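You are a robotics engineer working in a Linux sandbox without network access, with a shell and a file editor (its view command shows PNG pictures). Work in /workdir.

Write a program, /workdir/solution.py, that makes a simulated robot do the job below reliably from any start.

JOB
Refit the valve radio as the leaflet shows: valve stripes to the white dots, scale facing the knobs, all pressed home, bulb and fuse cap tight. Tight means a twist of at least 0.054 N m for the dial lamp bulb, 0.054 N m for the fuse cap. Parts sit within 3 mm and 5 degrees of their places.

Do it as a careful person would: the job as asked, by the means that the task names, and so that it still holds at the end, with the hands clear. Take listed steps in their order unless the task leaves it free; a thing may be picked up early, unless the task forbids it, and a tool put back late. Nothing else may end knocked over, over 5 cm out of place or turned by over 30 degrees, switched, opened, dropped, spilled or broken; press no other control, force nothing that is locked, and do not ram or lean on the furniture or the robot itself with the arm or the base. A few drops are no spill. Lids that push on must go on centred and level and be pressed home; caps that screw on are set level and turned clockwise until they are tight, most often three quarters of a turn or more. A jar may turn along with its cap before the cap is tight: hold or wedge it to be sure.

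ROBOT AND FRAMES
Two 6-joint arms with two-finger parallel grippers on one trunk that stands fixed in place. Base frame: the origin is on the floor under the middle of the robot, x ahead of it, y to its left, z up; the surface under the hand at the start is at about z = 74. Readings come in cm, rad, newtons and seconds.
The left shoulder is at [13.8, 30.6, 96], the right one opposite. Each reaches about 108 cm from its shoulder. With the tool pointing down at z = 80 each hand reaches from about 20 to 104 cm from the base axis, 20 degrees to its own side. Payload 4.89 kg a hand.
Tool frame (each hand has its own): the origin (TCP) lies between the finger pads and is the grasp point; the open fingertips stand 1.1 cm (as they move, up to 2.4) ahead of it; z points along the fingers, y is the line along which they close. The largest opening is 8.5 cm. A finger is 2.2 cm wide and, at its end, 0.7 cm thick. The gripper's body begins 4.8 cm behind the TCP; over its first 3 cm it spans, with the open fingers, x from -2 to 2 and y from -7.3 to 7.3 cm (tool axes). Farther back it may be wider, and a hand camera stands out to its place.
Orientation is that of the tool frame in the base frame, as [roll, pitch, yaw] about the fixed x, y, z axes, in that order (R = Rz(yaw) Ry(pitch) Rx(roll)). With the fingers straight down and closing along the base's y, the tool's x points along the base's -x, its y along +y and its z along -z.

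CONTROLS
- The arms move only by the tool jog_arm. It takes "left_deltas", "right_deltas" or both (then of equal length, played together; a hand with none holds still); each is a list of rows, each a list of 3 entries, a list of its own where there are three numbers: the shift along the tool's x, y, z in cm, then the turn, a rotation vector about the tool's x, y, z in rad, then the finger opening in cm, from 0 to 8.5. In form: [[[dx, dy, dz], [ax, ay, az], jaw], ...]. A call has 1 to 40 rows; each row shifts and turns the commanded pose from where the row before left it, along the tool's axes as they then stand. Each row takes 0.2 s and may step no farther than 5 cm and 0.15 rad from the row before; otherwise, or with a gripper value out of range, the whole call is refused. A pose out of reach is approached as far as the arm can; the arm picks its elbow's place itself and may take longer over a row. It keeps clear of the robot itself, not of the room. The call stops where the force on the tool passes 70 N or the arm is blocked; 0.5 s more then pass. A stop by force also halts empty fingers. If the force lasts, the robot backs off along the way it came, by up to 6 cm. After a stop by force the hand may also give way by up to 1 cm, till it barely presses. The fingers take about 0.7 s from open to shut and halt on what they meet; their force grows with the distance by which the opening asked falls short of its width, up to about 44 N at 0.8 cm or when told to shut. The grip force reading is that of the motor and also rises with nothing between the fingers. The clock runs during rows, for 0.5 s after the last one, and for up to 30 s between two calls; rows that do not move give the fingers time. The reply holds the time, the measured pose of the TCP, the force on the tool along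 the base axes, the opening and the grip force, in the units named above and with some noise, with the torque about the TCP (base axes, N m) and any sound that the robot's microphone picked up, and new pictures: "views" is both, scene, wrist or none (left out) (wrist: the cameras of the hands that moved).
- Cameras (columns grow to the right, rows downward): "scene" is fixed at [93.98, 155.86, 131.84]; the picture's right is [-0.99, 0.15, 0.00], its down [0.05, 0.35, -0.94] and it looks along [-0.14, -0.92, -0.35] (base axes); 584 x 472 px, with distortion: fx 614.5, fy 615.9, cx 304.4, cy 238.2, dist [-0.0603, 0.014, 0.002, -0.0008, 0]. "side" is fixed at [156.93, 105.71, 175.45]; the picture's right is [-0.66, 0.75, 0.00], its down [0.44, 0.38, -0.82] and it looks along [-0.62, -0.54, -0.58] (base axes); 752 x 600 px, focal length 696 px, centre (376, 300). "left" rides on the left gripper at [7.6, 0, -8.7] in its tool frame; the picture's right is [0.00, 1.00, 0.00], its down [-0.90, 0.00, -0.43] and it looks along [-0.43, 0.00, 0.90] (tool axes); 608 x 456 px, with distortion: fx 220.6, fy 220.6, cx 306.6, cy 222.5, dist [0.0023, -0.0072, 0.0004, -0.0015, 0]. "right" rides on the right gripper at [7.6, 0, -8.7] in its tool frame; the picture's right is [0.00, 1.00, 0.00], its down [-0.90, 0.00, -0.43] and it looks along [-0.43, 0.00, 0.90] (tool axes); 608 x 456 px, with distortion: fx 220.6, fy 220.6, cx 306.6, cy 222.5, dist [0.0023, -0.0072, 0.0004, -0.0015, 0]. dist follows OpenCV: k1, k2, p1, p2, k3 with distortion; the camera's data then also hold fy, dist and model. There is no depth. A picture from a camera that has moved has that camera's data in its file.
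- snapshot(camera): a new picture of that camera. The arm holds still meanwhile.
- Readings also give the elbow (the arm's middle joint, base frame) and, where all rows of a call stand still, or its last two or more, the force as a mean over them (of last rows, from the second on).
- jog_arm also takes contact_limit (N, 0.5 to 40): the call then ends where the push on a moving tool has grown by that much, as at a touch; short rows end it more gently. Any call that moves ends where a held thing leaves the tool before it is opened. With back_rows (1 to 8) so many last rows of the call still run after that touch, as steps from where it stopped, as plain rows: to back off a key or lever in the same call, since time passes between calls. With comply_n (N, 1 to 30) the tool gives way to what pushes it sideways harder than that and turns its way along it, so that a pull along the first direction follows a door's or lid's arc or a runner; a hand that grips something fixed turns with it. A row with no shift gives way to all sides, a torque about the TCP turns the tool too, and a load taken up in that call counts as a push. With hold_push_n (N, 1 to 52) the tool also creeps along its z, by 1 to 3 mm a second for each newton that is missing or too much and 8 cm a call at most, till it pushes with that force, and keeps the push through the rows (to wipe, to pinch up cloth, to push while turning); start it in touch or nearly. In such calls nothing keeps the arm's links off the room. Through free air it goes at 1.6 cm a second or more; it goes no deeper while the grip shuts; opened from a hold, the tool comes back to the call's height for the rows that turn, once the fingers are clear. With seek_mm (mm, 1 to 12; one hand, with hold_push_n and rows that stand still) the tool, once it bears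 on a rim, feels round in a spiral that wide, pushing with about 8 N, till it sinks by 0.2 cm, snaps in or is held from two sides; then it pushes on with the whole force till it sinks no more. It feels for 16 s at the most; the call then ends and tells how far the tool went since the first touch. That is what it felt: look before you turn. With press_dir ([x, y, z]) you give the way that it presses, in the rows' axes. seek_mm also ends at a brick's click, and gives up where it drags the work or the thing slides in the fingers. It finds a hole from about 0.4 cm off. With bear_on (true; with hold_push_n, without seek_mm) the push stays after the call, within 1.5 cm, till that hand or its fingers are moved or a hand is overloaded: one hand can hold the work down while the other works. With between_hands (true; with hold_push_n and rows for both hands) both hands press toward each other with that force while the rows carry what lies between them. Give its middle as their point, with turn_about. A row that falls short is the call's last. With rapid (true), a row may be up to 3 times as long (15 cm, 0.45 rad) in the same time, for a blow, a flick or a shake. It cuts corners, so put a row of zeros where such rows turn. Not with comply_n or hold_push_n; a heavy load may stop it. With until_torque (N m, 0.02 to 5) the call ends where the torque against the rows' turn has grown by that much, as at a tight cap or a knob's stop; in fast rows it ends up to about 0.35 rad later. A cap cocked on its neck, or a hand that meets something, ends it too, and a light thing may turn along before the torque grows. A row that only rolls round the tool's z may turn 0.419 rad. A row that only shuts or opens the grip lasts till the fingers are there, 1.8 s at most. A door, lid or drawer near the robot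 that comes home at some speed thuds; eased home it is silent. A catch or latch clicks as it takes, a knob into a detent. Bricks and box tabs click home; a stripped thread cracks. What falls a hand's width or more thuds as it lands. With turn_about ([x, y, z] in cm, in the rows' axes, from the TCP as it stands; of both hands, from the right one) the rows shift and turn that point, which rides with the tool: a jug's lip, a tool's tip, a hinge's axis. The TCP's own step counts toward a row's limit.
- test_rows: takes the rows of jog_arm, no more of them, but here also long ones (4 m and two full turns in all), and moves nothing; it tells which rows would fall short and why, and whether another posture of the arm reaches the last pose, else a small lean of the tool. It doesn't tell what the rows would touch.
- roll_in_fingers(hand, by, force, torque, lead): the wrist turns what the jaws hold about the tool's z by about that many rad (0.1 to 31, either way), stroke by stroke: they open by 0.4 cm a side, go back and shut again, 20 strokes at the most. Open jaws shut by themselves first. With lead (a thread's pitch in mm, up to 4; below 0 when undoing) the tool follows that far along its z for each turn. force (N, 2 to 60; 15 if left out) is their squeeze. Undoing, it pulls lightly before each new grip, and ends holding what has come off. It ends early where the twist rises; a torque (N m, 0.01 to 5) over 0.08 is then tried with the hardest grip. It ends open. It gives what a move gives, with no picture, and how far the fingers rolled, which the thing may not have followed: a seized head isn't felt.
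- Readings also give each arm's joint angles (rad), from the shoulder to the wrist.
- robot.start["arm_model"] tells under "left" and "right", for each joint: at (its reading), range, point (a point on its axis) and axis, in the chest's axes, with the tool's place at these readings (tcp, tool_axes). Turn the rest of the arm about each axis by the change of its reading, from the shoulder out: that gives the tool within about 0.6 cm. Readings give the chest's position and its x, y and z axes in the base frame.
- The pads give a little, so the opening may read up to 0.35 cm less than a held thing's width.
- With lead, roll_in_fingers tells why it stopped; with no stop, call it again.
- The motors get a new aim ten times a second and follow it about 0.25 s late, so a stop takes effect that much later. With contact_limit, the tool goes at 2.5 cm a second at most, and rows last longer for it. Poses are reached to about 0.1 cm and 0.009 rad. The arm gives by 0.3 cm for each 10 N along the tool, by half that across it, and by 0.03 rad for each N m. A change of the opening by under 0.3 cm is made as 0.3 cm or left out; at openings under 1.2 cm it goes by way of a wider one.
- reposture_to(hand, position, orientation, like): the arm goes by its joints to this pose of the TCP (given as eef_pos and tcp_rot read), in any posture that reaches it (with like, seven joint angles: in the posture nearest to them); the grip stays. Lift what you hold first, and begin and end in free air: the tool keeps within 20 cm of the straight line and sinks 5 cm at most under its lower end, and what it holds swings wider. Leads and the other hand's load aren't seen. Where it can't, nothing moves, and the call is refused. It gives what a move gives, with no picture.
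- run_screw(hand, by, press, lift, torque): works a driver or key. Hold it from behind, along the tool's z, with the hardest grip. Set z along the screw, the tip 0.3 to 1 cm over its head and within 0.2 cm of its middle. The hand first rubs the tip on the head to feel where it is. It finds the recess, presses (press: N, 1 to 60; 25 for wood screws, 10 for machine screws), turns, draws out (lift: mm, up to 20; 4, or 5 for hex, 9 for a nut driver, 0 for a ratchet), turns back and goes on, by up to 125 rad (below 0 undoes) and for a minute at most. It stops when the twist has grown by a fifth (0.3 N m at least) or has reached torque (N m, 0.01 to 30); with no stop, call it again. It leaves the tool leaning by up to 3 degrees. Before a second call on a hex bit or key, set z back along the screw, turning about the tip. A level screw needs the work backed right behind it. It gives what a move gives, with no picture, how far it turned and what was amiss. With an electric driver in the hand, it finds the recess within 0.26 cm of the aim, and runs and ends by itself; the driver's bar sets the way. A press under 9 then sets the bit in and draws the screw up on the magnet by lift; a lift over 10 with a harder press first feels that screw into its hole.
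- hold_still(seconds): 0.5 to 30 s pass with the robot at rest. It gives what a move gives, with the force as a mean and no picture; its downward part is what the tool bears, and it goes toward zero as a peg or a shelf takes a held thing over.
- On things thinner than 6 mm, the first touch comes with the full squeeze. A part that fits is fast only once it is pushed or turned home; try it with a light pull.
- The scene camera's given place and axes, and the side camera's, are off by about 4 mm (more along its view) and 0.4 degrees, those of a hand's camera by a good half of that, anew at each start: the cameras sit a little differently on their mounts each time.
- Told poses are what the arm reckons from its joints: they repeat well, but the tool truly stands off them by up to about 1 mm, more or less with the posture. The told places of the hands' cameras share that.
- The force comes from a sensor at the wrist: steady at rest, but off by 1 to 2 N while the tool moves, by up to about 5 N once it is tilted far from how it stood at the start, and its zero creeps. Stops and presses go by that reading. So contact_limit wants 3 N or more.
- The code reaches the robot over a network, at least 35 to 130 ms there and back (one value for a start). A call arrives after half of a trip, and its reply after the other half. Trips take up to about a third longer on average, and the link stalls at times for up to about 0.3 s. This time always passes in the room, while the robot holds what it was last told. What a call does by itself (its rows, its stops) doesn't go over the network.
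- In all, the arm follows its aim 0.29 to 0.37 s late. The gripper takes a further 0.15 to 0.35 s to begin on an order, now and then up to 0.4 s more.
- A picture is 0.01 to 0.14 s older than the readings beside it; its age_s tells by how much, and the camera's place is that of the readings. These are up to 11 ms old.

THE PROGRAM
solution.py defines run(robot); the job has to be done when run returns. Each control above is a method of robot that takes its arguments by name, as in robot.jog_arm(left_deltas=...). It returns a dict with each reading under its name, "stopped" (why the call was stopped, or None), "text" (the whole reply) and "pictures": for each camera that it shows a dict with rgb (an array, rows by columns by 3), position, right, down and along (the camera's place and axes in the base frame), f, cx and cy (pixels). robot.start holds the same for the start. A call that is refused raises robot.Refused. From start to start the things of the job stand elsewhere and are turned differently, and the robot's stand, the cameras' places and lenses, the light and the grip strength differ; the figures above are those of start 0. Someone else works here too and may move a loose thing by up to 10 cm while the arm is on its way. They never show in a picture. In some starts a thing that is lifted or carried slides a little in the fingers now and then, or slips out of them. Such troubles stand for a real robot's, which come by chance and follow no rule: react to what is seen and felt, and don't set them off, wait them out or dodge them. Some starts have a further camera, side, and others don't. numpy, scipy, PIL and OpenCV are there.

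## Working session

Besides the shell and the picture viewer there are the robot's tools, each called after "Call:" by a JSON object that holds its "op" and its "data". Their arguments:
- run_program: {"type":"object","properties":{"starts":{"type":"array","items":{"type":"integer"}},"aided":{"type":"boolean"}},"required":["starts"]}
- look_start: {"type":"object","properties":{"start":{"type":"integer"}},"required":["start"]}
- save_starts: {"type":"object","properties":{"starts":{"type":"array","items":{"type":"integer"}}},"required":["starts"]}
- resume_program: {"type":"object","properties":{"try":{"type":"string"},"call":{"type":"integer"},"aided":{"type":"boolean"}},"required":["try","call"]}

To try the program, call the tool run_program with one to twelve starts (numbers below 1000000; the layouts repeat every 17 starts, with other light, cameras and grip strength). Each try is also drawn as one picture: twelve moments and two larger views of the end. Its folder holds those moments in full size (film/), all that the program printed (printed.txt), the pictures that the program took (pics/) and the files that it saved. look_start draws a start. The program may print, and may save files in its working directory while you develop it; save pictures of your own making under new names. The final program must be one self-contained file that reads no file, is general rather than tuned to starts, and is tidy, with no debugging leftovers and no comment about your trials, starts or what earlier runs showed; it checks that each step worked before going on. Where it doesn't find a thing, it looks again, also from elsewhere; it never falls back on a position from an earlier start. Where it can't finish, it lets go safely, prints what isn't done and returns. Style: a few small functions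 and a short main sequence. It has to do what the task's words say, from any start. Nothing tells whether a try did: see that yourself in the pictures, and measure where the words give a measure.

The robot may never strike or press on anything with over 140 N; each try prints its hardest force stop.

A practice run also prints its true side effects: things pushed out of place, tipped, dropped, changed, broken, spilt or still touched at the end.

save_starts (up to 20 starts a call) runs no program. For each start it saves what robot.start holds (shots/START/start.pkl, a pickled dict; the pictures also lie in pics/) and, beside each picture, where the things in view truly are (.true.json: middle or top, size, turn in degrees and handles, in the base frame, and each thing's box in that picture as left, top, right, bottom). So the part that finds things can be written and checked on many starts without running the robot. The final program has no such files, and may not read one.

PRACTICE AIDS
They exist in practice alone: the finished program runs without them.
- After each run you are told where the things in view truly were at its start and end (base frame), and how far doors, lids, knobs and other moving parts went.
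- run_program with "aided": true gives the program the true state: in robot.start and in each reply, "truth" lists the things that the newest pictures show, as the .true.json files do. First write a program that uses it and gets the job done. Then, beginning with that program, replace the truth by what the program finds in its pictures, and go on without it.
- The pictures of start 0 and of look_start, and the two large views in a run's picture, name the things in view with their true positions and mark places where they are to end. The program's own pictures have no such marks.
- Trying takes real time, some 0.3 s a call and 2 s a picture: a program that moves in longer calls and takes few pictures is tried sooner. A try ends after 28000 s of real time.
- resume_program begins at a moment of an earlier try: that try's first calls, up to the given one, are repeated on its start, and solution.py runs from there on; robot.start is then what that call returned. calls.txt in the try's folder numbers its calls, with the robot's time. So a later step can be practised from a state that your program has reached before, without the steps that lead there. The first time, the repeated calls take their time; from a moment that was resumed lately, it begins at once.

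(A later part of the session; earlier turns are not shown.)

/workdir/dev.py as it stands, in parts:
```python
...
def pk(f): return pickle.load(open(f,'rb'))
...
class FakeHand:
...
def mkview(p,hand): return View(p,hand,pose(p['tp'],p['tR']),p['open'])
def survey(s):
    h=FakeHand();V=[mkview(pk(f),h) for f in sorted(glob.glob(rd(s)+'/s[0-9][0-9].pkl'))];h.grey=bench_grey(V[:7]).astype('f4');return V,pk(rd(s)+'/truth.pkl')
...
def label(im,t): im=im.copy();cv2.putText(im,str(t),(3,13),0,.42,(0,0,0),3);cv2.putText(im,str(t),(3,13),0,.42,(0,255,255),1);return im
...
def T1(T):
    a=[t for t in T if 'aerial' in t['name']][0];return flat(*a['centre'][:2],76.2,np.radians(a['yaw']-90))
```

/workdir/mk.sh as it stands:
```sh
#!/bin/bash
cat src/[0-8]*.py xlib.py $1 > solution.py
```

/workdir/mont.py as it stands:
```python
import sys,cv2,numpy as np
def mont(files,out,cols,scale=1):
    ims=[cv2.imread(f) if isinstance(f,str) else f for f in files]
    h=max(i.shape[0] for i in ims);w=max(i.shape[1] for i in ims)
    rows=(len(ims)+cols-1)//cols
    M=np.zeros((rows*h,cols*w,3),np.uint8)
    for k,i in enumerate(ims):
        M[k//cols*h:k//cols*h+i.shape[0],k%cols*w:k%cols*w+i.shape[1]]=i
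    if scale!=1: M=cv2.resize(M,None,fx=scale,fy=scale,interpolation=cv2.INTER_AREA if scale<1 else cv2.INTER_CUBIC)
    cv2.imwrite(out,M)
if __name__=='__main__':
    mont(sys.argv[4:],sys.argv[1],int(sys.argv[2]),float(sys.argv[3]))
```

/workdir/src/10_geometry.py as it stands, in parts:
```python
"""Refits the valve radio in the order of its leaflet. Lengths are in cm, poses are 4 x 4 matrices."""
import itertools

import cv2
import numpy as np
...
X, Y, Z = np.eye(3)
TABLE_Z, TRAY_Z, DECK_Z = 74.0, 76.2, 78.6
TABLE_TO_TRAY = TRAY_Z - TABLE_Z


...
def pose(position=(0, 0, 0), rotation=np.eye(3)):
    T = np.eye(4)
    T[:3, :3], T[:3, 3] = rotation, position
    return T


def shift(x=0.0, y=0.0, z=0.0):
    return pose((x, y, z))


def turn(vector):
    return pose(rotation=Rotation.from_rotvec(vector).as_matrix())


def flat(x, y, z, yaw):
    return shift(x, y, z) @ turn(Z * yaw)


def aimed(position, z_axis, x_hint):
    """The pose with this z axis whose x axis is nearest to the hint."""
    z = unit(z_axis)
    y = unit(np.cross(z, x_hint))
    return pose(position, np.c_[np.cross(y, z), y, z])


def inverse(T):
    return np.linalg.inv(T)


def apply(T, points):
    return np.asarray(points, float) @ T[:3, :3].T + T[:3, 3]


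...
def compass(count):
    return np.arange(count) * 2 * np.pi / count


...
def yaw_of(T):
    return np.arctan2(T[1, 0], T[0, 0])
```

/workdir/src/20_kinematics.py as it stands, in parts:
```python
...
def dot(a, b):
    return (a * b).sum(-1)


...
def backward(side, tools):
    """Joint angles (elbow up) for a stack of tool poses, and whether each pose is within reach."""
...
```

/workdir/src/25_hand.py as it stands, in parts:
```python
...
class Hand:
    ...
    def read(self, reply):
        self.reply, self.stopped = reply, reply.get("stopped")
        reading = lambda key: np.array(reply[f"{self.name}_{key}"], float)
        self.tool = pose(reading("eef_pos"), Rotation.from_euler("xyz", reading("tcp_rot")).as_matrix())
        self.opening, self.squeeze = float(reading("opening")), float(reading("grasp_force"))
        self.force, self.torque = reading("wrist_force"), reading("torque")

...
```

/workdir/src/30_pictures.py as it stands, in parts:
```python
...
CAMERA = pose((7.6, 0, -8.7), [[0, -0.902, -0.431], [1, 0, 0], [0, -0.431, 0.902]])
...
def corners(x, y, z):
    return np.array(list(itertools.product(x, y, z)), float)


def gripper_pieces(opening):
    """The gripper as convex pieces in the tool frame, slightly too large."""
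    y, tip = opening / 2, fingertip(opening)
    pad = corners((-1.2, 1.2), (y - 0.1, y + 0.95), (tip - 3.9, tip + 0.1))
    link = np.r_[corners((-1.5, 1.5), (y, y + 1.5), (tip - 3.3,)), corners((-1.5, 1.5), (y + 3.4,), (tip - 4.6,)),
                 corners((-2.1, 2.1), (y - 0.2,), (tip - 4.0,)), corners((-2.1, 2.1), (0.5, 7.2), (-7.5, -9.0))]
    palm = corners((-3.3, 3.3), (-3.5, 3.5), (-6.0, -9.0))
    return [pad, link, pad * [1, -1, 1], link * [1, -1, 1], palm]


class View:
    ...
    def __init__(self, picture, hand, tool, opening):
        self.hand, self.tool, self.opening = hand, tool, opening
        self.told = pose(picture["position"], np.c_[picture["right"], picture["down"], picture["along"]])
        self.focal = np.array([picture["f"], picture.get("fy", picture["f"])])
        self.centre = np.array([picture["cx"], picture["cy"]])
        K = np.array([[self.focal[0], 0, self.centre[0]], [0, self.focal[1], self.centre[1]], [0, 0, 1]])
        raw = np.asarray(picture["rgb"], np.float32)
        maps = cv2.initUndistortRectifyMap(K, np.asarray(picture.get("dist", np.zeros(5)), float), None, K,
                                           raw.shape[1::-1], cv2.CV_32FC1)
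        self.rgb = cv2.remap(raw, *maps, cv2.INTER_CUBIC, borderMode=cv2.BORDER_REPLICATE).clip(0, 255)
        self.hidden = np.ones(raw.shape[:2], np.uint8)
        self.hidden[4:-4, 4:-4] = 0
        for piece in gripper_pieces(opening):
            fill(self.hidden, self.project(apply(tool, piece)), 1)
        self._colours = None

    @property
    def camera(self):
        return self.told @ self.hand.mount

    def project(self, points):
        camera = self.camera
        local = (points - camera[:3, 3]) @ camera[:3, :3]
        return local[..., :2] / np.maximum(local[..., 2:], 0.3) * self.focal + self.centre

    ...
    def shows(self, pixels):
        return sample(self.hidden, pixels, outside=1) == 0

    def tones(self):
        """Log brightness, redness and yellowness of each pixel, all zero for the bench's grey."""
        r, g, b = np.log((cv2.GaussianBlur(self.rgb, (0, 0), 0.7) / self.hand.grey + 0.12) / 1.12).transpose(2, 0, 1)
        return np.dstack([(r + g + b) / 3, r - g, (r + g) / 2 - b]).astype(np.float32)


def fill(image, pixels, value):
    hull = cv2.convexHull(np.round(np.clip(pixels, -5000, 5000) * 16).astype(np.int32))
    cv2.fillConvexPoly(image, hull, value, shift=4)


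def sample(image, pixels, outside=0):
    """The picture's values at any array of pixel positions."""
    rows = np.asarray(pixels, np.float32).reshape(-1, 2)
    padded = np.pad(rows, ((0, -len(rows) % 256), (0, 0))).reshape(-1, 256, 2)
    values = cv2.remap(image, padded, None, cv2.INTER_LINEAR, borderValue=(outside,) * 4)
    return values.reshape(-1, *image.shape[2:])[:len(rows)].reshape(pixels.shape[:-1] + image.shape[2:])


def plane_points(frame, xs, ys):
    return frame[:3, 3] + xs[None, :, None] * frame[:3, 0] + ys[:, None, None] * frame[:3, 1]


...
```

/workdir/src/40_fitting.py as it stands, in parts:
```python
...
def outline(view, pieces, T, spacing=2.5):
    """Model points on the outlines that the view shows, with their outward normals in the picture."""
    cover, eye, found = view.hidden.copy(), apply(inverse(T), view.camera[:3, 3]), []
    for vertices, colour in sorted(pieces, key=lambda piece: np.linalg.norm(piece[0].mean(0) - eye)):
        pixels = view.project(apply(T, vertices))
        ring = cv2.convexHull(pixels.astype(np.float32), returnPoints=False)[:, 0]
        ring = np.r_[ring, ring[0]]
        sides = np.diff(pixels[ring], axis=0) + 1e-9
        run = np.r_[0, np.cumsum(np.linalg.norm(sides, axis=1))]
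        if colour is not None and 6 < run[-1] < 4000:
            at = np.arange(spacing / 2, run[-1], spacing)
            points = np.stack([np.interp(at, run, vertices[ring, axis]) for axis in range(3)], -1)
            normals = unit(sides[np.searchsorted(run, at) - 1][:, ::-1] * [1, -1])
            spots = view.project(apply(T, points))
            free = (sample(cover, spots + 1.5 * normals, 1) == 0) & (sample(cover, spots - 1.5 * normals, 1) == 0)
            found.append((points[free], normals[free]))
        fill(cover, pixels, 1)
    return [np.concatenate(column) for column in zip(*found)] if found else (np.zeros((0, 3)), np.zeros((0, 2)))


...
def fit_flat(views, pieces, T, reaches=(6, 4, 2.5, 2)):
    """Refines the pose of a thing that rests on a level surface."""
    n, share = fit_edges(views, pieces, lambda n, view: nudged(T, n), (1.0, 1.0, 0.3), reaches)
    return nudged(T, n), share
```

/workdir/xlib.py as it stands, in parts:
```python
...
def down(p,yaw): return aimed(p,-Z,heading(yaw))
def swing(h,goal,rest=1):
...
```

View /workdir/v/a.png

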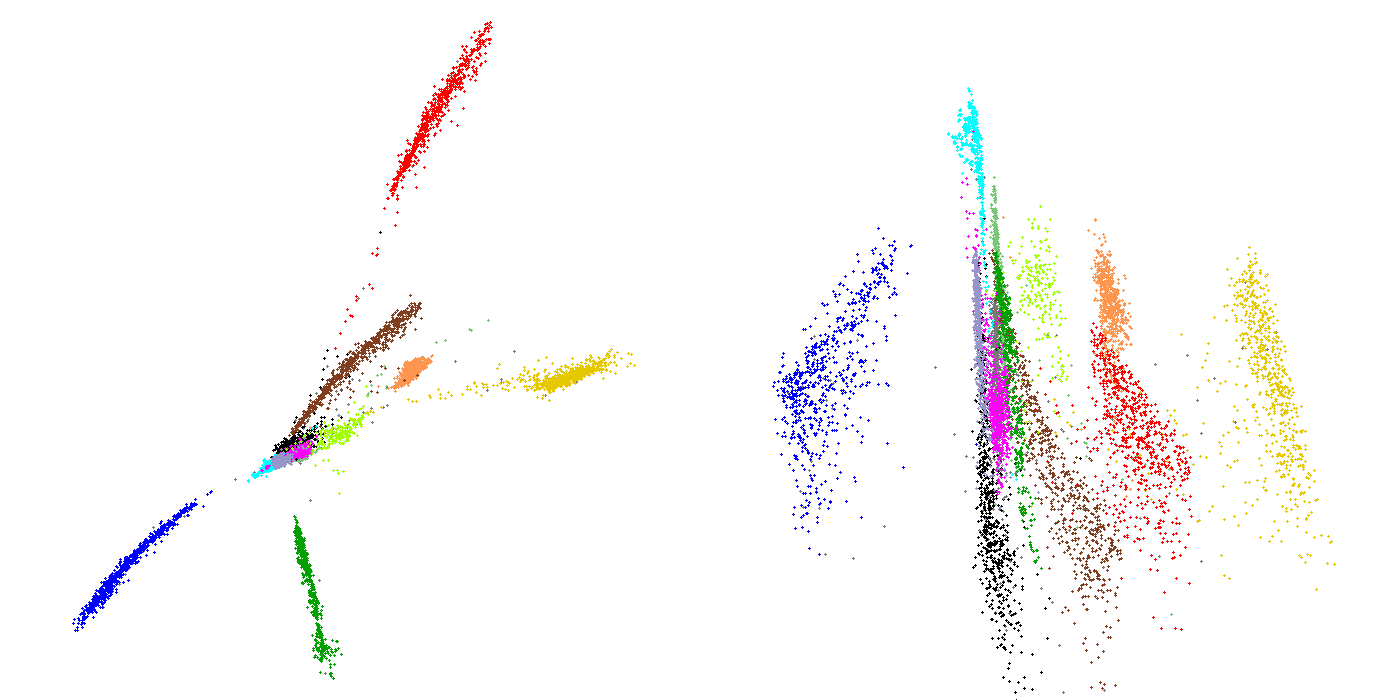

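```bash
cd /workdir && python - <<'EOF'
from dev import *
ims=[]
for s in (0,4,5,7,9,12,15,16):
    V,T=survey(s);F=T1(T)@shift(6.28,-11.49,-2.2)
    Lf=F@shift(30,23,0)@turn(X*np.radians(57))
    W=[v for v in V[:7]]
    P=plane_points(Lf,np.arange(-32,32,1/6),np.arange(-6,38,1/6));acc=0;Wt=1e-9
    for v in W:
        px=v.project(P);w=v.shows(px);acc=acc+sample(v.rgb,px)*w[...,None];Wt=Wt+w
    ims.append(label((255*(acc/Wt[...,None]/255)**.7).astype('u1')[::-1,:,::-1].copy(),s))
    if s==12: 
        for v in V[:3]:
            px=v.project(apply(Lf,[(x,y,0) for x in (-10,0,10) for y in (2,15,27)]));print(sample(v.tones(),px)[v.shows(px)].round(2).tolist())
mont(ims,'v/a.png',4)
EOF
```

```text
[[-1.2599999904632568, 0.03999999910593033, 0.019999999552965164], [0.23999999463558197, 0.05999999865889549, 0.20000000298023224], [-0.2199999988079071, 0.0, 0.0], [0.2199999988079071, 0.03999999910593033, 0.15000000596046448]]
[[-0.17000000178813934, 0.009999999776482582, 0.009999999776482582], [0.25, 0.029999999329447746, 0.03999999910593033], [-0.36000001430511475, -0.0, 0.009999999776482582], [0.12999999523162842, 0.009999999776482582, 0.029999999329447746]]
[[-0.05999999865889549, -0.0, -0.009999999776482582], [0.28999999165534973, 0.009999999776482582, 0.03999999910593033], [-0.18000000715255737, 0.0, -0.009999999776482582], [-0.3199999928474426, 0.0, -0.0], [0.10000000149011612, 0.009999999776482582, 0.029999999329447746]]
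```

View /workdir/v/a.png

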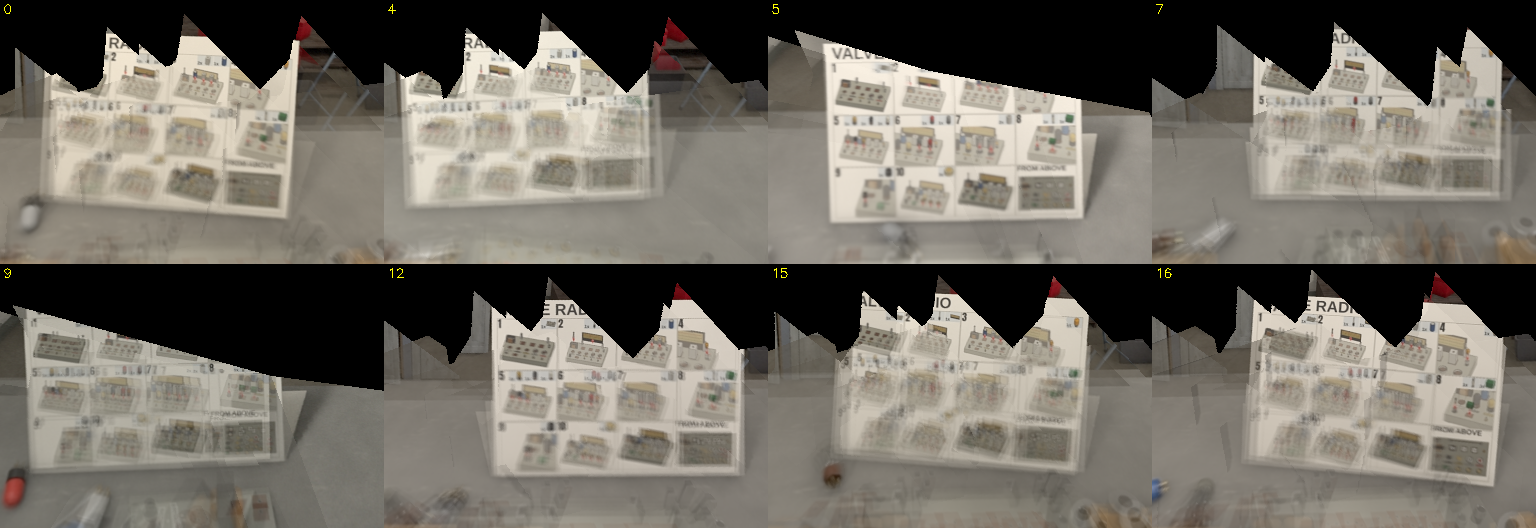

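```bash
cd /workdir && cat > ex5.py <<'EOF'
def run(robot):
    h,o=Hand(robot,'left'),Hand(robot,'right')
    P=np.array([48,22,104.])
    cam=aimed(P+[0,-30,8],Y,-X);cam=pose(cam[:3,3],np.c_[X,-Z,Y])
    g=cam@inverse(CAMERA);print(backward(-1,np.array([g])))
    swing(h,down(P,np.pi));swing(o,g,2)
    for k,(yaw,w) in enumerate([(np.pi,8.5),(np.pi,3.4),(np.pi/2,3.4),(np.pi/2+.0,8.5),(np.pi/2,0),(-np.pi/2,3.4),(-np.pi/2,6)]):
        h.jaw=w;swing(h,down(P,yaw),5)
        d=robot.snapshot(camera='right')['pictures']['right'];d['tp'],d['tR'],d['open']=o.tool[:3,3],o.tool[:3,:3],o.opening;d['other']=(h.tool,h.opening)
        pickle.dump(d,open(f'g{k}.pkl','wb'))
EOF
./mk.sh ex5.py
```

```text
(no output)
```

Call:
{"op": "run_program", "data": {"starts": [12]}}

```text
start 12: the program ran to its end; ended at 33 s after 17 calls; force stops 0; side effects: none; picture: runs/015_start12/film.png
truly, at the start (base frame, cm): radio chassis middle [73.4, 28.5, 78.8], turned -135.0 degrees; mains fuse middle [41.6, 16.6, 76.4], turned -132.0 degrees; tuning scale middle [41.2, 8.7, 81.2], turned 138.0 degrees; rectifier valve middle [102.2, 40.1, 75.5], turned -172.0 degrees; output valve middle [107.4, 53.1, 75.5], turned -45.0 degrees; detector valve middle [82.9, 52.8, 78.7], turned 164.0 degrees; amplifier valve middle [97.2, 34.7, 75.4], turned 26.0 degrees; mixer valve middle [72.3, 57.0, 75.4], turned -141.0 degrees; square coil can middle [73.3, 49.0, 75.5], turned 46.0 degrees; square coil can middle [76.7, 66.0, 75.5], turned -137.0 degrees; smoothing capacitor middle [87.7, 57.3, 78.6], turned -45.0 degrees; voltage plug middle [92.3, 61.6, 76.8], turned -72.0 degrees; telescopic aerial middle [102.7, 51.1, 80.1], turned -45.0 degrees; round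 screening can middle [57.4, 9.6, 79.5], turned -132.0 degrees; round screening can middle [53.2, 4.9, 79.5], turned -132.0 degrees; control knob middle [52.7, 13.4, 77.1], turned -132.0 degrees
truly, at the end (base frame, cm): radio chassis middle [73.4, 28.5, 78.8], turned -135.0 degrees; mains fuse middle [41.6, 16.6, 76.4], turned -132.0 degrees; tuning scale middle [41.2, 8.7, 81.2], turned 138.0 degrees; rectifier valve middle [102.2, 40.1, 75.5], turned -172.0 degrees; output valve middle [107.4, 53.1, 75.5], turned -45.0 degrees; detector valve middle [82.9, 52.8, 78.7], turned 164.0 degrees; amplifier valve middle [97.2, 34.7, 75.4], turned 26.0 degrees; mixer valve middle [72.3, 57.0, 75.4], turned -141.0 degrees; square coil can middle [73.3, 49.0, 75.5], turned 46.0 degrees; square coil can middle [76.7, 66.0, 75.5], turned -137.0 degrees; smoothing capacitor middle [87.7, 57.3, 78.6], turned -45.0 degrees; voltage plug middle [92.3, 61.6, 76.8], turned -72.0 degrees; telescopic aerial middle [102.7, 51.1, 80.1], turned -45.0 degrees; round screening can middle [57.4, 9.6, 79.5], turned -132.0 degrees; round screening can middle [53.2, 4.9, 79.5], turned -132.0 degrees; control knob middle [52.7, 13.4, 77.1], turned -132.0 degrees
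(array([[ 0.223,  0.817,  1.659,  5.184,  0.495, -2.056]]), array([ True]))
```

```bash
cd /workdir && python - <<'EOF'
from dev import *
h=FakeHand();ims=[]
for k,(ax,half) in {1:(0,1),2:(1,1),3:(1,1),4:(1,1),5:(1,1),0:(0,1)}.items():
    d=pk(f'runs/015_start12/g{k}.pkl');v=mkview(d,h);T,w=d['other'];s=16
    us=np.arange(-14,14,1/s);zs=np.arange(-28,4,1/s)
    P=T[:3,3]+us[None,:,None]*T[:3,ax]+zs[:,None,None]*T[:3,2]
    im=(255*(sample(v.rgb,v.project(P))/255)**.5).astype('u1')[:,:,::-1].copy()
    for u in range(-14,14,2):
        for z in range(-28,4,2): cv2.circle(im,(int((u+14)*s),int((z+28)*s)),1+(u==0 or z==0),(0,255,255) if u%10 and z%10 else (0,0,255),-1)
    ims.append(label(im,f'{"xy"[ax]} w={w}'))
mont(ims,'v/a.png',3)
EOF
```

```text
(no output)
```

View /workdir/v/a.png

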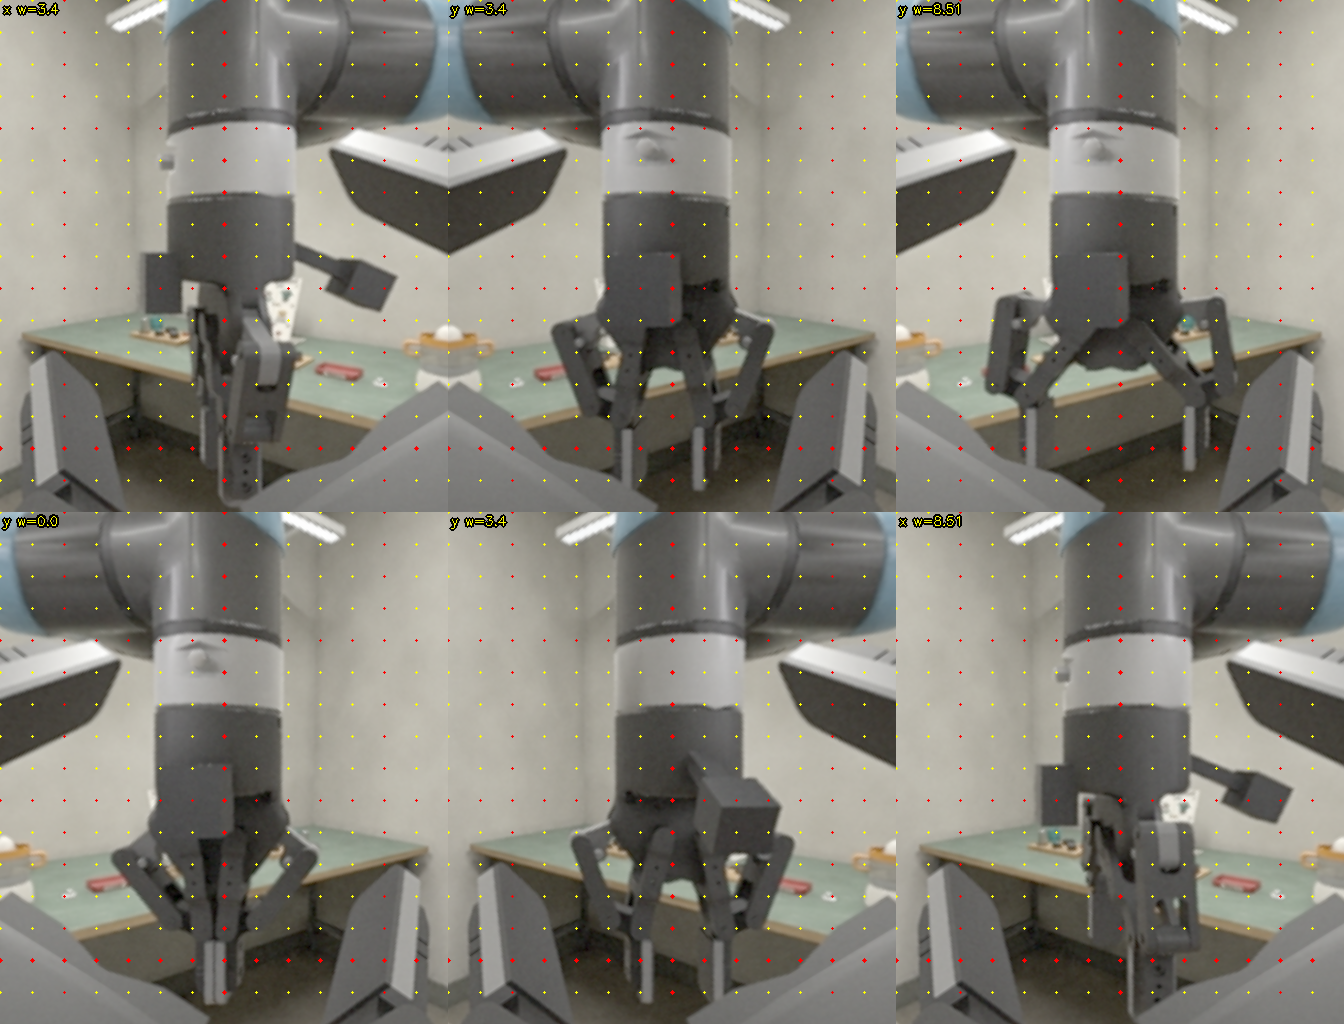

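```bash
cd /workdir
python - <<'EOF'
s=open('src/10_geometry.py').read()
s=s.replace('''TABLE_Z, TRAY_Z, DECK_Z = 74.0, 76.2, 78.6
TABLE_TO_TRAY = TRAY_Z - TABLE_Z
''','''TABLE_Z, TRAY_Z, RACK_Z, DECK_Z = 74.0, 76.2, 76.4, 78.6
''').replace("import itertools\n","import itertools\nfrom dataclasses import dataclass\n")
open('src/10_geometry.py','w').write(s)
s=open('src/30_pictures.py').read()
s=s.replace('''    pad = corners((-1.2, 1.2), (y - 0.1, y + 0.95), (tip - 3.9, tip + 0.1))
''','''    pad = np.r_[corners((-1.2, 1.2), (y - 0.1, y + 0.95), (tip - 3.9, tip + 0.1)), corners((-1.0, 1.0), (y + 1.6,), (tip - 0.8, tip - 3.9))]
''').replace("        self._colours = None\n","        self._tones = None\n")
s=s.replace('''    def tones(self):
        """Log brightness, redness and yellowness of each pixel, all zero for the bench's grey."""
        r, g, b = np.log((cv2.GaussianBlur(self.rgb, (0, 0), 0.7) / self.hand.grey + 0.12) / 1.12).transpose(2, 0, 1)
        return np.dstack([(r + g + b) / 3, r - g, (r + g) / 2 - b]).astype(np.float32)
''','''    def tones(self, pixels):
        """Log brightness, redness and yellowness at these pixels, all zero for the bench's grey."""
        logs = np.log((sample(self.rgb, pixels) / self.hand.grey + 0.12) / 1.12)
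        return logs @ np.float32([[1 / 3, 1, 0.5], [1 / 3, -1, 0.5], [1 / 3, 0, -1]])
''').replace("        self._tones = None\n","").replace('''cv2.INTER_CUBIC, borderMode=cv2.BORDER_REPLICATE).clip(0, 255)''','''cv2.INTER_CUBIC, borderMode=cv2.BORDER_REPLICATE)
        self.rgb = cv2.GaussianBlur(self.rgb, (0, 0), 0.55).clip(0, 255)''')
s+='''# Each material's tones run from its shaded to its lit end; the last number is the spread of its hue.
COLOURS = {
    "table": ((-0.8, 0.0, -0.005), (0.2, 0.0, -0.005), 0.022),
    "paper": ((0.15, 0.012, 0.035), (0.6, 0.012, 0.035), 0.018),
    "wood": ((-0.5, 0.2, 0.4), (0.4, 0.19, 0.38), 0.04),
    "black": ((-1.6, 0.01, -0.01), (-0.55, 0.0, -0.05), 0.03),
    "grey": ((-0.3, -0.025, -0.07), (0.3, -0.035, -0.085), 0.02),
    "silver": ((0.55, -0.025, -0.07), (1.0, -0.05, -0.13), 0.035),
    "brass": ((0.0, 0.02, 0.08), (0.5, 0.07, 0.22), 0.03),
    "brown": ((-1.0, 0.37, 0.39), (-0.15, 0.13, 0.08), 0.04),
    "red": ((-0.8, 1.05, 0.64), (0.0, 0.6, 0.3), 0.09),
    "gold": ((-0.7, 0.2, 0.7), (0.3, 0.22, 1.0), 0.1),
    "blue": ((-0.6, -0.43, -0.76), (0.25, -0.17, -0.4), 0.07),
    "green": ((-0.7, -0.53, 0.09), (0.3, -0.2, 0.0), 0.06),
}


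def colour_odds(tones):
    """For each tone, the odds of the materials in COLOURS (last axis)."""
    likeness = []
    for shaded, lit, spread in COLOURS.values():
        scale = np.float32([0.15, spread, spread])
        span, offset = np.float32(np.subtract(lit, shaded)) / scale, (tones - np.float32(shaded)) / scale
        miss = offset - np.clip(offset @ span / (span @ span), 0, 1)[..., None] * span
        likeness.append((1 + np.einsum("...i,...i", miss, miss) / 6) ** -4)
    likeness = np.stack(likeness, -1)
    return likeness / (likeness.sum(-1, keepdims=True) + 0.01)


'''
open('src/30_pictures.py','w').write(s)
EOF
cat > src/35_models.py <<'EOF'
# ---------------------------------------------------------------- shapes

def lathe(profile, x=0.0, y=0.0, sides=32):
    """The corners of a round convex piece, from its (z, radius) profile."""
    return np.array([(x + r * np.cos(a), y + r * np.sin(a), z) for z, r in profile for a in compass(sides)])


def faces(x, y, z):
    """A block as six pieces, so that its inner edges count too."""
    spans = [x, y, z]
    return [corners(*spans[:axis], (end,), *spans[axis + 1:]) for axis in range(3) for end in spans[axis]]


def patch(x, y, width, depth):
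    return corners((x - width / 2, x + width / 2), (y - depth / 2, y + depth / 2), (0,))


def disc(x, y, radius):
    return lathe([(0, radius)], x, y)


def area(x, y, width, depth, step=0.25):
    """Points that fill a rectangle."""
    spread = lambda middle, size: middle + np.linspace(-size / 2, size / 2, int(size / step) + 2)
    return corners(spread(x, width), spread(y, depth), (0,))


def border(x, y, width, depth):
    points = area(x, y, width, depth)
    return points[np.maximum(abs(points[:, 0] - x) / width, abs(points[:, 1] - y) / depth) > 0.499]


def spots(places, radius):
    return np.concatenate([lathe([(0, radius), (0, radius / 2)], x, y, 12) for x, y in places])


def rings(places, radius):
    return np.concatenate([disc(x, y, radius) for x, y in places])


# ---------------------------------------------------------------- the parts

PIN = 1.3


@dataclass
class Kind:
    """A part's shape. Its frame has the origin at the foot and z up its axis; a valve's stripe faces -y."""
    pieces: list
    half: tuple  # half widths along x and y
    bands: tuple  # (colour, from z, to z)
    grip: tuple  # the stretch of the axis that the pads may hold
    symmetry: int  # how many rolls are alike; 0 for any
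    pins: tuple = ()
    square: bool = False

    def __post_init__(self):
        self.height = max(piece[:, 2].max() for piece in self.pieces)


def pinned(body, pins, **rest):
    return Kind(body + [lathe([(0, 0.07), (0.15, 0.12), (PIN, 0.12)], x, y, 8) for x, y in pins], pins=pins, **rest)


def valve(base, glass, radius, height):
    body = [lathe([(PIN, 1.42), (3.3, 1.42)]),
            lathe([(3.3, radius - 0.1), (3.55, radius), (height - 1.15, radius), (height - 0.4, 0.73 * radius), (height, 0.27)])]
    return pinned(body, ((0, 0.95), (0, -0.65), (0.8, 0), (-0.8, 0)), half=(radius, radius), symmetry=1,
                  bands=((base, PIN, 3.3), (glass, 3.3, height - 0.3)), grip=(3.6, height - 1.15))


KINDS = {
    "mixer": valve("black", "red", 1.32, 7.28),
    "detector": valve("black", "gold", 1.32, 7.28),
    "amplifier": valve("black", "grey", 1.32, 7.28),
    "output": valve("brown", "black", 1.47, 8.45),
    "rectifier": valve("brown", "clear", 1.49, 9.08),
    "capacitor": pinned([lathe([(PIN, 1.53), (6.95, 1.53), (7.05, 1.43)])], ((0.6, 0), (-0.6, 0)), half=(1.53, 1.53),
                        symmetry=2, bands=(("blue", PIN, 7.05),), grip=(2.0, 6.9)),
    "coil can": pinned(faces((-1.48, 1.48), (-1.48, 1.48), (PIN, 6.75)), tuple(itertools.product((0.7, -0.7), repeat=2)),
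                       half=(1.5, 1.5), symmetry=4, square=True, bands=(("silver", PIN, 6.75),), grip=(2.0, 6.7)),
    "plug": pinned(faces((-1.37, 1.37), (-1.0, 1.0), (PIN, 3.4)), ((0.45, 0), (-0.45, 0)), half=(1.4, 1.0), symmetry=2,
                   square=True, bands=(("green", PIN, 3.4),), grip=(1.5, 3.3)),
    "bulb": Kind([lathe([(0, 0.25), (0.1, 0.36), (0.95, 0.36)]), lathe([(0.95, 0.57), (2.4, 0.65), (2.87, 0.25)])],
                 half=(0.65, 0.65), symmetry=0, bands=(("gold", 0.95, 2.8),), grip=(1.2, 2.5)),
    "aerial": pinned([lathe([(PIN, 0.8), (3.3, 0.8)]), lathe([(3.3, 0.5), (10.1, 0.4)])], ((0, 0),), half=(0.5, 0.5), symmetry=0,
                     bands=(("black", PIN, 3.3),), grip=(4.0, 9.5)),
}

# The deck's frame: x along the valve row toward the mixer, y from the knobs to the scale, z = 0 on the deck.
VALVE_X = {"rectifier": -13.0, "output": -6.5, "detector": 0.0, "amplifier": 6.5, "mixer": 13.0}
VALVE_Y = -1.3
PLATES = [(-4.8, 5.2), (2.5, 5.2), (9.0, 5.2)]
DECK_MARKS = ([disc(x, VALVE_Y, 1.54) for x in (-13.0, -6.5, 0.0)] + [patch(x, y, 3.4, 3.4) for x, y in PLATES]
              + [patch(-7.5, -8.0, 3.2, 2.4), patch(-15.0, 9.5, 2.2, 2.2)]
              + [patch(x, -4.6, 4.4, 1.0) for x in VALVE_X.values()] + [disc(x, -3.55, 0.22) for x in VALVE_X.values()])
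BROWN_PLACES = PLATES + [(x, VALVE_Y) for x in (-13.0, -6.5, 0.0)] + [(-7.5, -8.0)]
DECK_LOOK = [("brown", DECK_Z, spots(BROWN_PLACES, 1.1), 1.0), ("brown", DECK_Z, rings(BROWN_PLACES, 2.9), -1.0),
             ("red", DECK_Z, area(13, -4.6, 3.6, 0.4), 0.3), ("gold", DECK_Z, area(0, -4.6, 3.6, 0.4), 0.3)]

# The rack is the wooden tray with the holes, the tray the one with the scale. Their frames lie in the middle of their tops.
RACK_HOLES = [(x, y) for x in (6.3, 0.0, -6.3) for y in (-3.5, 4.0, 11.5) if (x, y) != (-6.3, 11.5)]
AERIAL_HOLE, PLUG_HOLE, BULB_HOLE = (-6.3, 11.5), (2.0, -11.0), (-6.0, -5.0)
KNOB_PLACES = [(-6.0, 5.5), (-0.5, 5.5), (-3.5, 0.25)]
RACK_MARKS = [disc(x, y, 1.08) for x, y in RACK_HOLES] + [disc(*PLUG_HOLE, 0.72), patch(0, 0, 18, 30) + [0, 0, -0.01]]
TRAY_MARKS = [disc(*BULB_HOLE, 0.5), patch(0, 0, 18, 30)]


def wood_look(z, width, depth):
    return [("wood", z, area(0, 0, width - 1, depth - 1, 0.5), 0.3), ("wood", z, border(0, 0, width - 1.5, depth - 1.5), 0.4),
            ("wood", z, border(0, 0, width + 1.5, depth + 1.5), -0.7)]


RACK_LOOK = wood_look(RACK_Z, 18, 30) + [("wood", RACK_Z, spots(RACK_HOLES, 0.7), -0.7), ("wood", RACK_Z, rings(RACK_HOLES, 2.4), 0.7)]
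TRAY_LOOK = wood_look(TRAY_Z, 18, 30) + [("wood", 78.0, spots(KNOB_PLACES + [(-3.5, -11.0)], 0.9), -0.7),
                                          ("wood", TRAY_Z, area(-3.5, -5, 8, 4), 0.7)]

LEAFLET_SHEET = turn(X * np.radians(57))
LEAFLET_MARKS = [apply(LEAFLET_SHEET, patch(0, 15, 42, 30))]
LEAFLET_LOOK = ([("paper", TABLE_Z, area(0, 1.5, 40, 1), 1.0), ("paper", TABLE_Z, area(0, -2, 40, 1), -1.0)]
                + [("paper", TABLE_Z + z, area(side * x, 0.65 * z, 0.5, 1), weight)
                   for z in (0, 8, 16) for side in (1, -1) for x, weight in ((20, 0.15), (23, -0.15))])


EOF
python - <<'EOF'
s=open('/workdir/src/40_fitting.py').read()
s=s.replace("for vertices, colour in sorted(pieces, key=lambda piece: np.linalg.norm(piece[0].mean(0) - eye)):","for vertices in sorted(pieces, key=lambda piece: np.linalg.norm(piece.mean(0) - eye)):")
s=s.replace("if colour is not None and 6 < run[-1] < 4000:","if 6 < run[-1] < 4000:")
s=s.replace("        fill(cover, pixels, 1)\n","        if np.ptp(vertices[:, 2]) > 0 or np.ptp(vertices[:, 0]) < 10:\n            fill(cover, pixels, 1)\n")
s+='''class Chart:
    """The odds of the materials on level planes round a place, merged from several views."""

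    def __init__(self, views, middle, reach, cell=0.25):
        self.views, self.cell, self.levels = views, cell, {}
        self.xs, self.ys = (middle[axis] + np.arange(-reach, reach, cell) for axis in range(2))

    def odds(self, z, colour):
        z = round(z, 1)
        if z not in self.levels:
            points = plane_points(shift(z=z), self.xs, self.ys).astype(np.float32)
            total, weights = np.zeros(points.shape[:2] + (len(COLOURS),), np.float32), np.full(points.shape[:2], 1e-3, np.float32)
            for view in self.views:
                rays, pixels = view.camera[:3, 3] - points, view.project(points)
                weight = (rays[..., 2] ** 2 / dot(rays, rays)) ** 4 * (30 / rays[..., 2]) ** 2
                seen = view.shows(pixels) & (weight > 0.003)
                if seen.any():
                    total[seen] += colour_odds(view.tones(pixels[seen])) * weight[seen, None]
                    weights[seen] += weight[seen]
            self.levels[z] = (total / weights[..., None]).astype(np.float16)
        return self.levels[z][..., list(COLOURS).index(colour)].astype(np.float32)

    def match(self, look, yaws, count=1, apart=3.0, allowed=None):
        """The best (score, x, y, yaw) for a look: a list of (colour, level, points, weight)."""
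        radius = int(max(np.linalg.norm(term[2], axis=1).max() for term in look) / self.cell) + 2
        maps = {term[:2]: self.odds(term[1], term[0]) for term in look}
        scores = []
        for yaw in yaws:
            kernels = {key: np.zeros((2 * radius + 1,) * 2, np.float32) for key in maps}
            for colour, z, points, weight in look:
                column, row = np.round(apply(turn(Z * yaw), points)[:, :2] / self.cell + radius).astype(int).T
                np.add.at(kernels[colour, z], (row, column), weight / len(points))
            scores.append(sum(cv2.filter2D(maps[key], -1, kernels[key], borderType=cv2.BORDER_CONSTANT) for key in maps))
        best, best_yaw = np.max(scores, 0), np.asarray(yaws)[np.argmax(scores, 0)]
        if allowed:
            best[~allowed(plane_points(np.eye(4), self.xs, self.ys))] = -1
        found = []
        for _ in range(count):
            row, column = np.unravel_index(best.argmax(), best.shape)
            found.append((best[row, column], self.xs[column], self.ys[row], best_yaw[row, column]))
            best[np.hypot(*np.meshgrid(self.xs - self.xs[column], self.ys - self.ys[row])) < apart] = -1
        return found


'''
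open('/workdir/src/40_fitting.py','w').write(s)
EOF
cat > t1.py <<'EOF'
from dev import *
for s in range(17):
    V,T=survey(s);F=T1(T)@shift(6.28,-11.49,.2);ch=[t for t in T if 'chassis' in t['name']][0];deck=flat(*ch['centre'][:2],78.6,np.radians(ch['yaw']))
    sc=[t for t in T if 'scale' in t['name']][0];tray=flat(*sc['centre'][:2],76.2,np.radians(sc['yaw']+90))@shift(-5.2,0,0)
    t0=time.time();C=Chart(V[:7]+V[12:14],deck[:3,3],55,.5);o=[]
    for nm,look,ref,marks in (('deck',DECK_LOOK,deck,DECK_MARKS),('rack',RACK_LOOK,F,RACK_MARKS),('tray',TRAY_LOOK,tray,TRAY_MARKS),('leaf',LEAFLET_LOOK,F@shift(30,23,-2.4),LEAFLET_MARKS)):
        m=C.match(look,compass(90),2,12);G=flat(m[0][1],m[0][2],ref[2,3],m[0][3]);G2,q=fit_flat(V[:7]+V[12:14],marks,G);D=inverse(ref)@G2
        o.append('%s %.2f/%.2f q%.2f (%.2f %.2f %.1f)'%(nm,m[0][0],m[1][0],q,D[0,3],D[1,3],np.degrees(yaw_of(D))))
    print(s,*o,'%.1fs'%(time.time()-t0),flush=True)
EOF
python t1.py
```

```text
0 deck 1.08/0.54 q0.73 (0.19 0.03 0.0) rack 0.93/0.52 q0.74 (0.46 0.02 0.2) tray 0.95/0.81 q0.76 (0.16 0.07 0.3) leaf 0.49/0.36 q0.69 (-5.10 3.78 -5.4) 3.1s
1 deck 1.09/0.54 q0.78 (-0.09 -0.12 -0.1) rack 1.03/0.59 q0.83 (0.06 -0.01 0.1) tray 0.96/0.81 q0.64 (-0.23 -0.01 0.6) leaf 0.58/0.32 q0.74 (4.15 1.84 -4.3) 3.0s
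2 deck 1.07/0.55 q0.80 (0.30 -0.16 -0.1) rack 0.95/0.47 q0.68 (0.16 -0.18 -0.0) tray 0.86/0.81 q0.63 (0.21 -0.16 -0.7) leaf 0.47/0.35 q0.73 (10.45 -0.27 -2.6) 3.1s
3 deck 1.06/0.53 q0.70 (-0.20 -0.40 -0.0) rack 0.95/0.69 q0.73 (-0.01 -0.43 0.0) tray 0.99/0.79 q0.64 (-0.34 -0.32 0.1) leaf 0.42/0.31 q0.74 (0.34 0.80 0.0) 3.1s
4 deck 1.01/0.57 q0.84 (-0.03 0.07 -0.1) rack 1.04/0.55 q0.68 (0.12 -0.04 -0.1) tray 0.96/0.83 q0.86 (0.00 -0.16 0.5) leaf 0.57/0.36 q0.71 (-7.91 5.06 3.2) 3.1s
5 deck 0.81/0.43 q0.67 (-0.26 0.20 -0.2) rack 0.85/0.66 q0.60 (-0.09 0.27 -0.3) tray 0.98/0.74 q0.60 (-0.44 0.36 -0.2) leaf 0.59/0.47 q0.73 (-0.91 1.08 1.0) 3.1s
6 deck 1.12/0.55 q0.90 (0.06 0.09 0.1) rack 1.05/0.57 q0.91 (-0.07 -0.01 0.2) tray 0.95/0.81 q0.82 (0.03 0.05 0.5) leaf 0.69/0.37 q0.62 (1.45 2.50 -2.7) 3.2s
7 deck 1.08/0.58 q0.67 (-0.60 0.06 0.4) rack 0.83/0.56 q0.61 (0.11 0.50 0.4) tray 1.03/0.75 q0.48 (0.04 0.57 0.2) leaf 0.53/0.38 q0.60 (6.04 6.26 -0.6) 3.1s
8 deck 1.00/0.55 q0.82 (0.02 0.21 0.0) rack 0.95/0.48 q0.81 (-0.01 0.19 0.1) tray 0.97/0.81 q0.85 (-0.06 0.15 0.5) leaf 0.38/0.31 q0.67 (2.65 5.43 0.9) 3.1s
9 deck 0.98/0.56 q0.75 (0.11 -0.18 0.4) rack 0.94/0.74 q0.69 (0.23 -0.09 0.0) tray 1.05/0.75 q0.65 (-0.14 0.10 0.3) leaf 0.36/0.32 q0.75 (-7.95 5.73 4.2) 3.2s
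10 deck 0.96/0.53 q0.66 (-0.07 -0.31 -0.3) rack 0.91/0.50 q0.66 (0.21 -0.11 -0.1) tray 0.91/0.81 q0.38 (-0.47 -0.12 1.6) leaf 0.64/0.36 q0.70 (-3.75 4.36 3.2) 3.1s
11 deck 0.99/0.50 q0.88 (0.13 -0.03 0.5) rack 1.00/0.65 q0.96 (0.12 0.02 0.1) tray 0.98/0.80 q0.89 (-0.01 0.18 0.4) leaf 0.41/0.33 q0.67 (-5.64 2.33 1.2) 3.1s
12 deck 1.04/0.53 q0.84 (0.28 -0.10 -0.1) rack 1.00/0.56 q0.76 (0.24 -0.11 0.1) tray 0.88/0.80 q0.75 (0.20 -0.14 0.3) leaf 0.54/0.34 q0.64 (6.95 3.05 0.2) 3.1s
13 deck 1.02/0.55 q0.71 (0.34 -0.11 -0.3) rack 1.00/0.46 q0.58 (0.60 0.10 -0.1) tray 0.90/0.78 q0.60 (0.12 -0.17 -0.2) leaf 0.55/0.32 q0.69 (-2.53 0.58 0.7) 3.1s
14 deck 0.99/0.53 q0.77 (-0.08 -0.24 -0.0) rack 0.93/0.51 q0.71 (-0.14 -0.25 0.1) tray 0.88/0.79 q0.72 (-0.23 -0.26 0.3) leaf 0.57/0.33 q0.64 (5.36 1.51 -0.2) 3.1s
15 deck 1.15/0.56 q0.83 (-0.17 -0.12 -0.0) rack 1.04/0.65 q0.75 (-0.00 -0.15 0.4) tray 1.00/0.78 q0.88 (-0.20 -0.10 0.4) leaf 0.49/0.36 q0.66 (-0.30 5.47 -6.1) 3.1s
16 deck 1.12/0.53 q0.88 (0.41 -0.32 -0.2) rack 0.97/0.53 q0.82 (0.56 -0.14 -0.0) tray 0.89/0.78 q0.76 (0.20 -0.31 -0.5) leaf 0.57/0.34 q0.70 (3.93 3.53 -7.1) 3.1s
```

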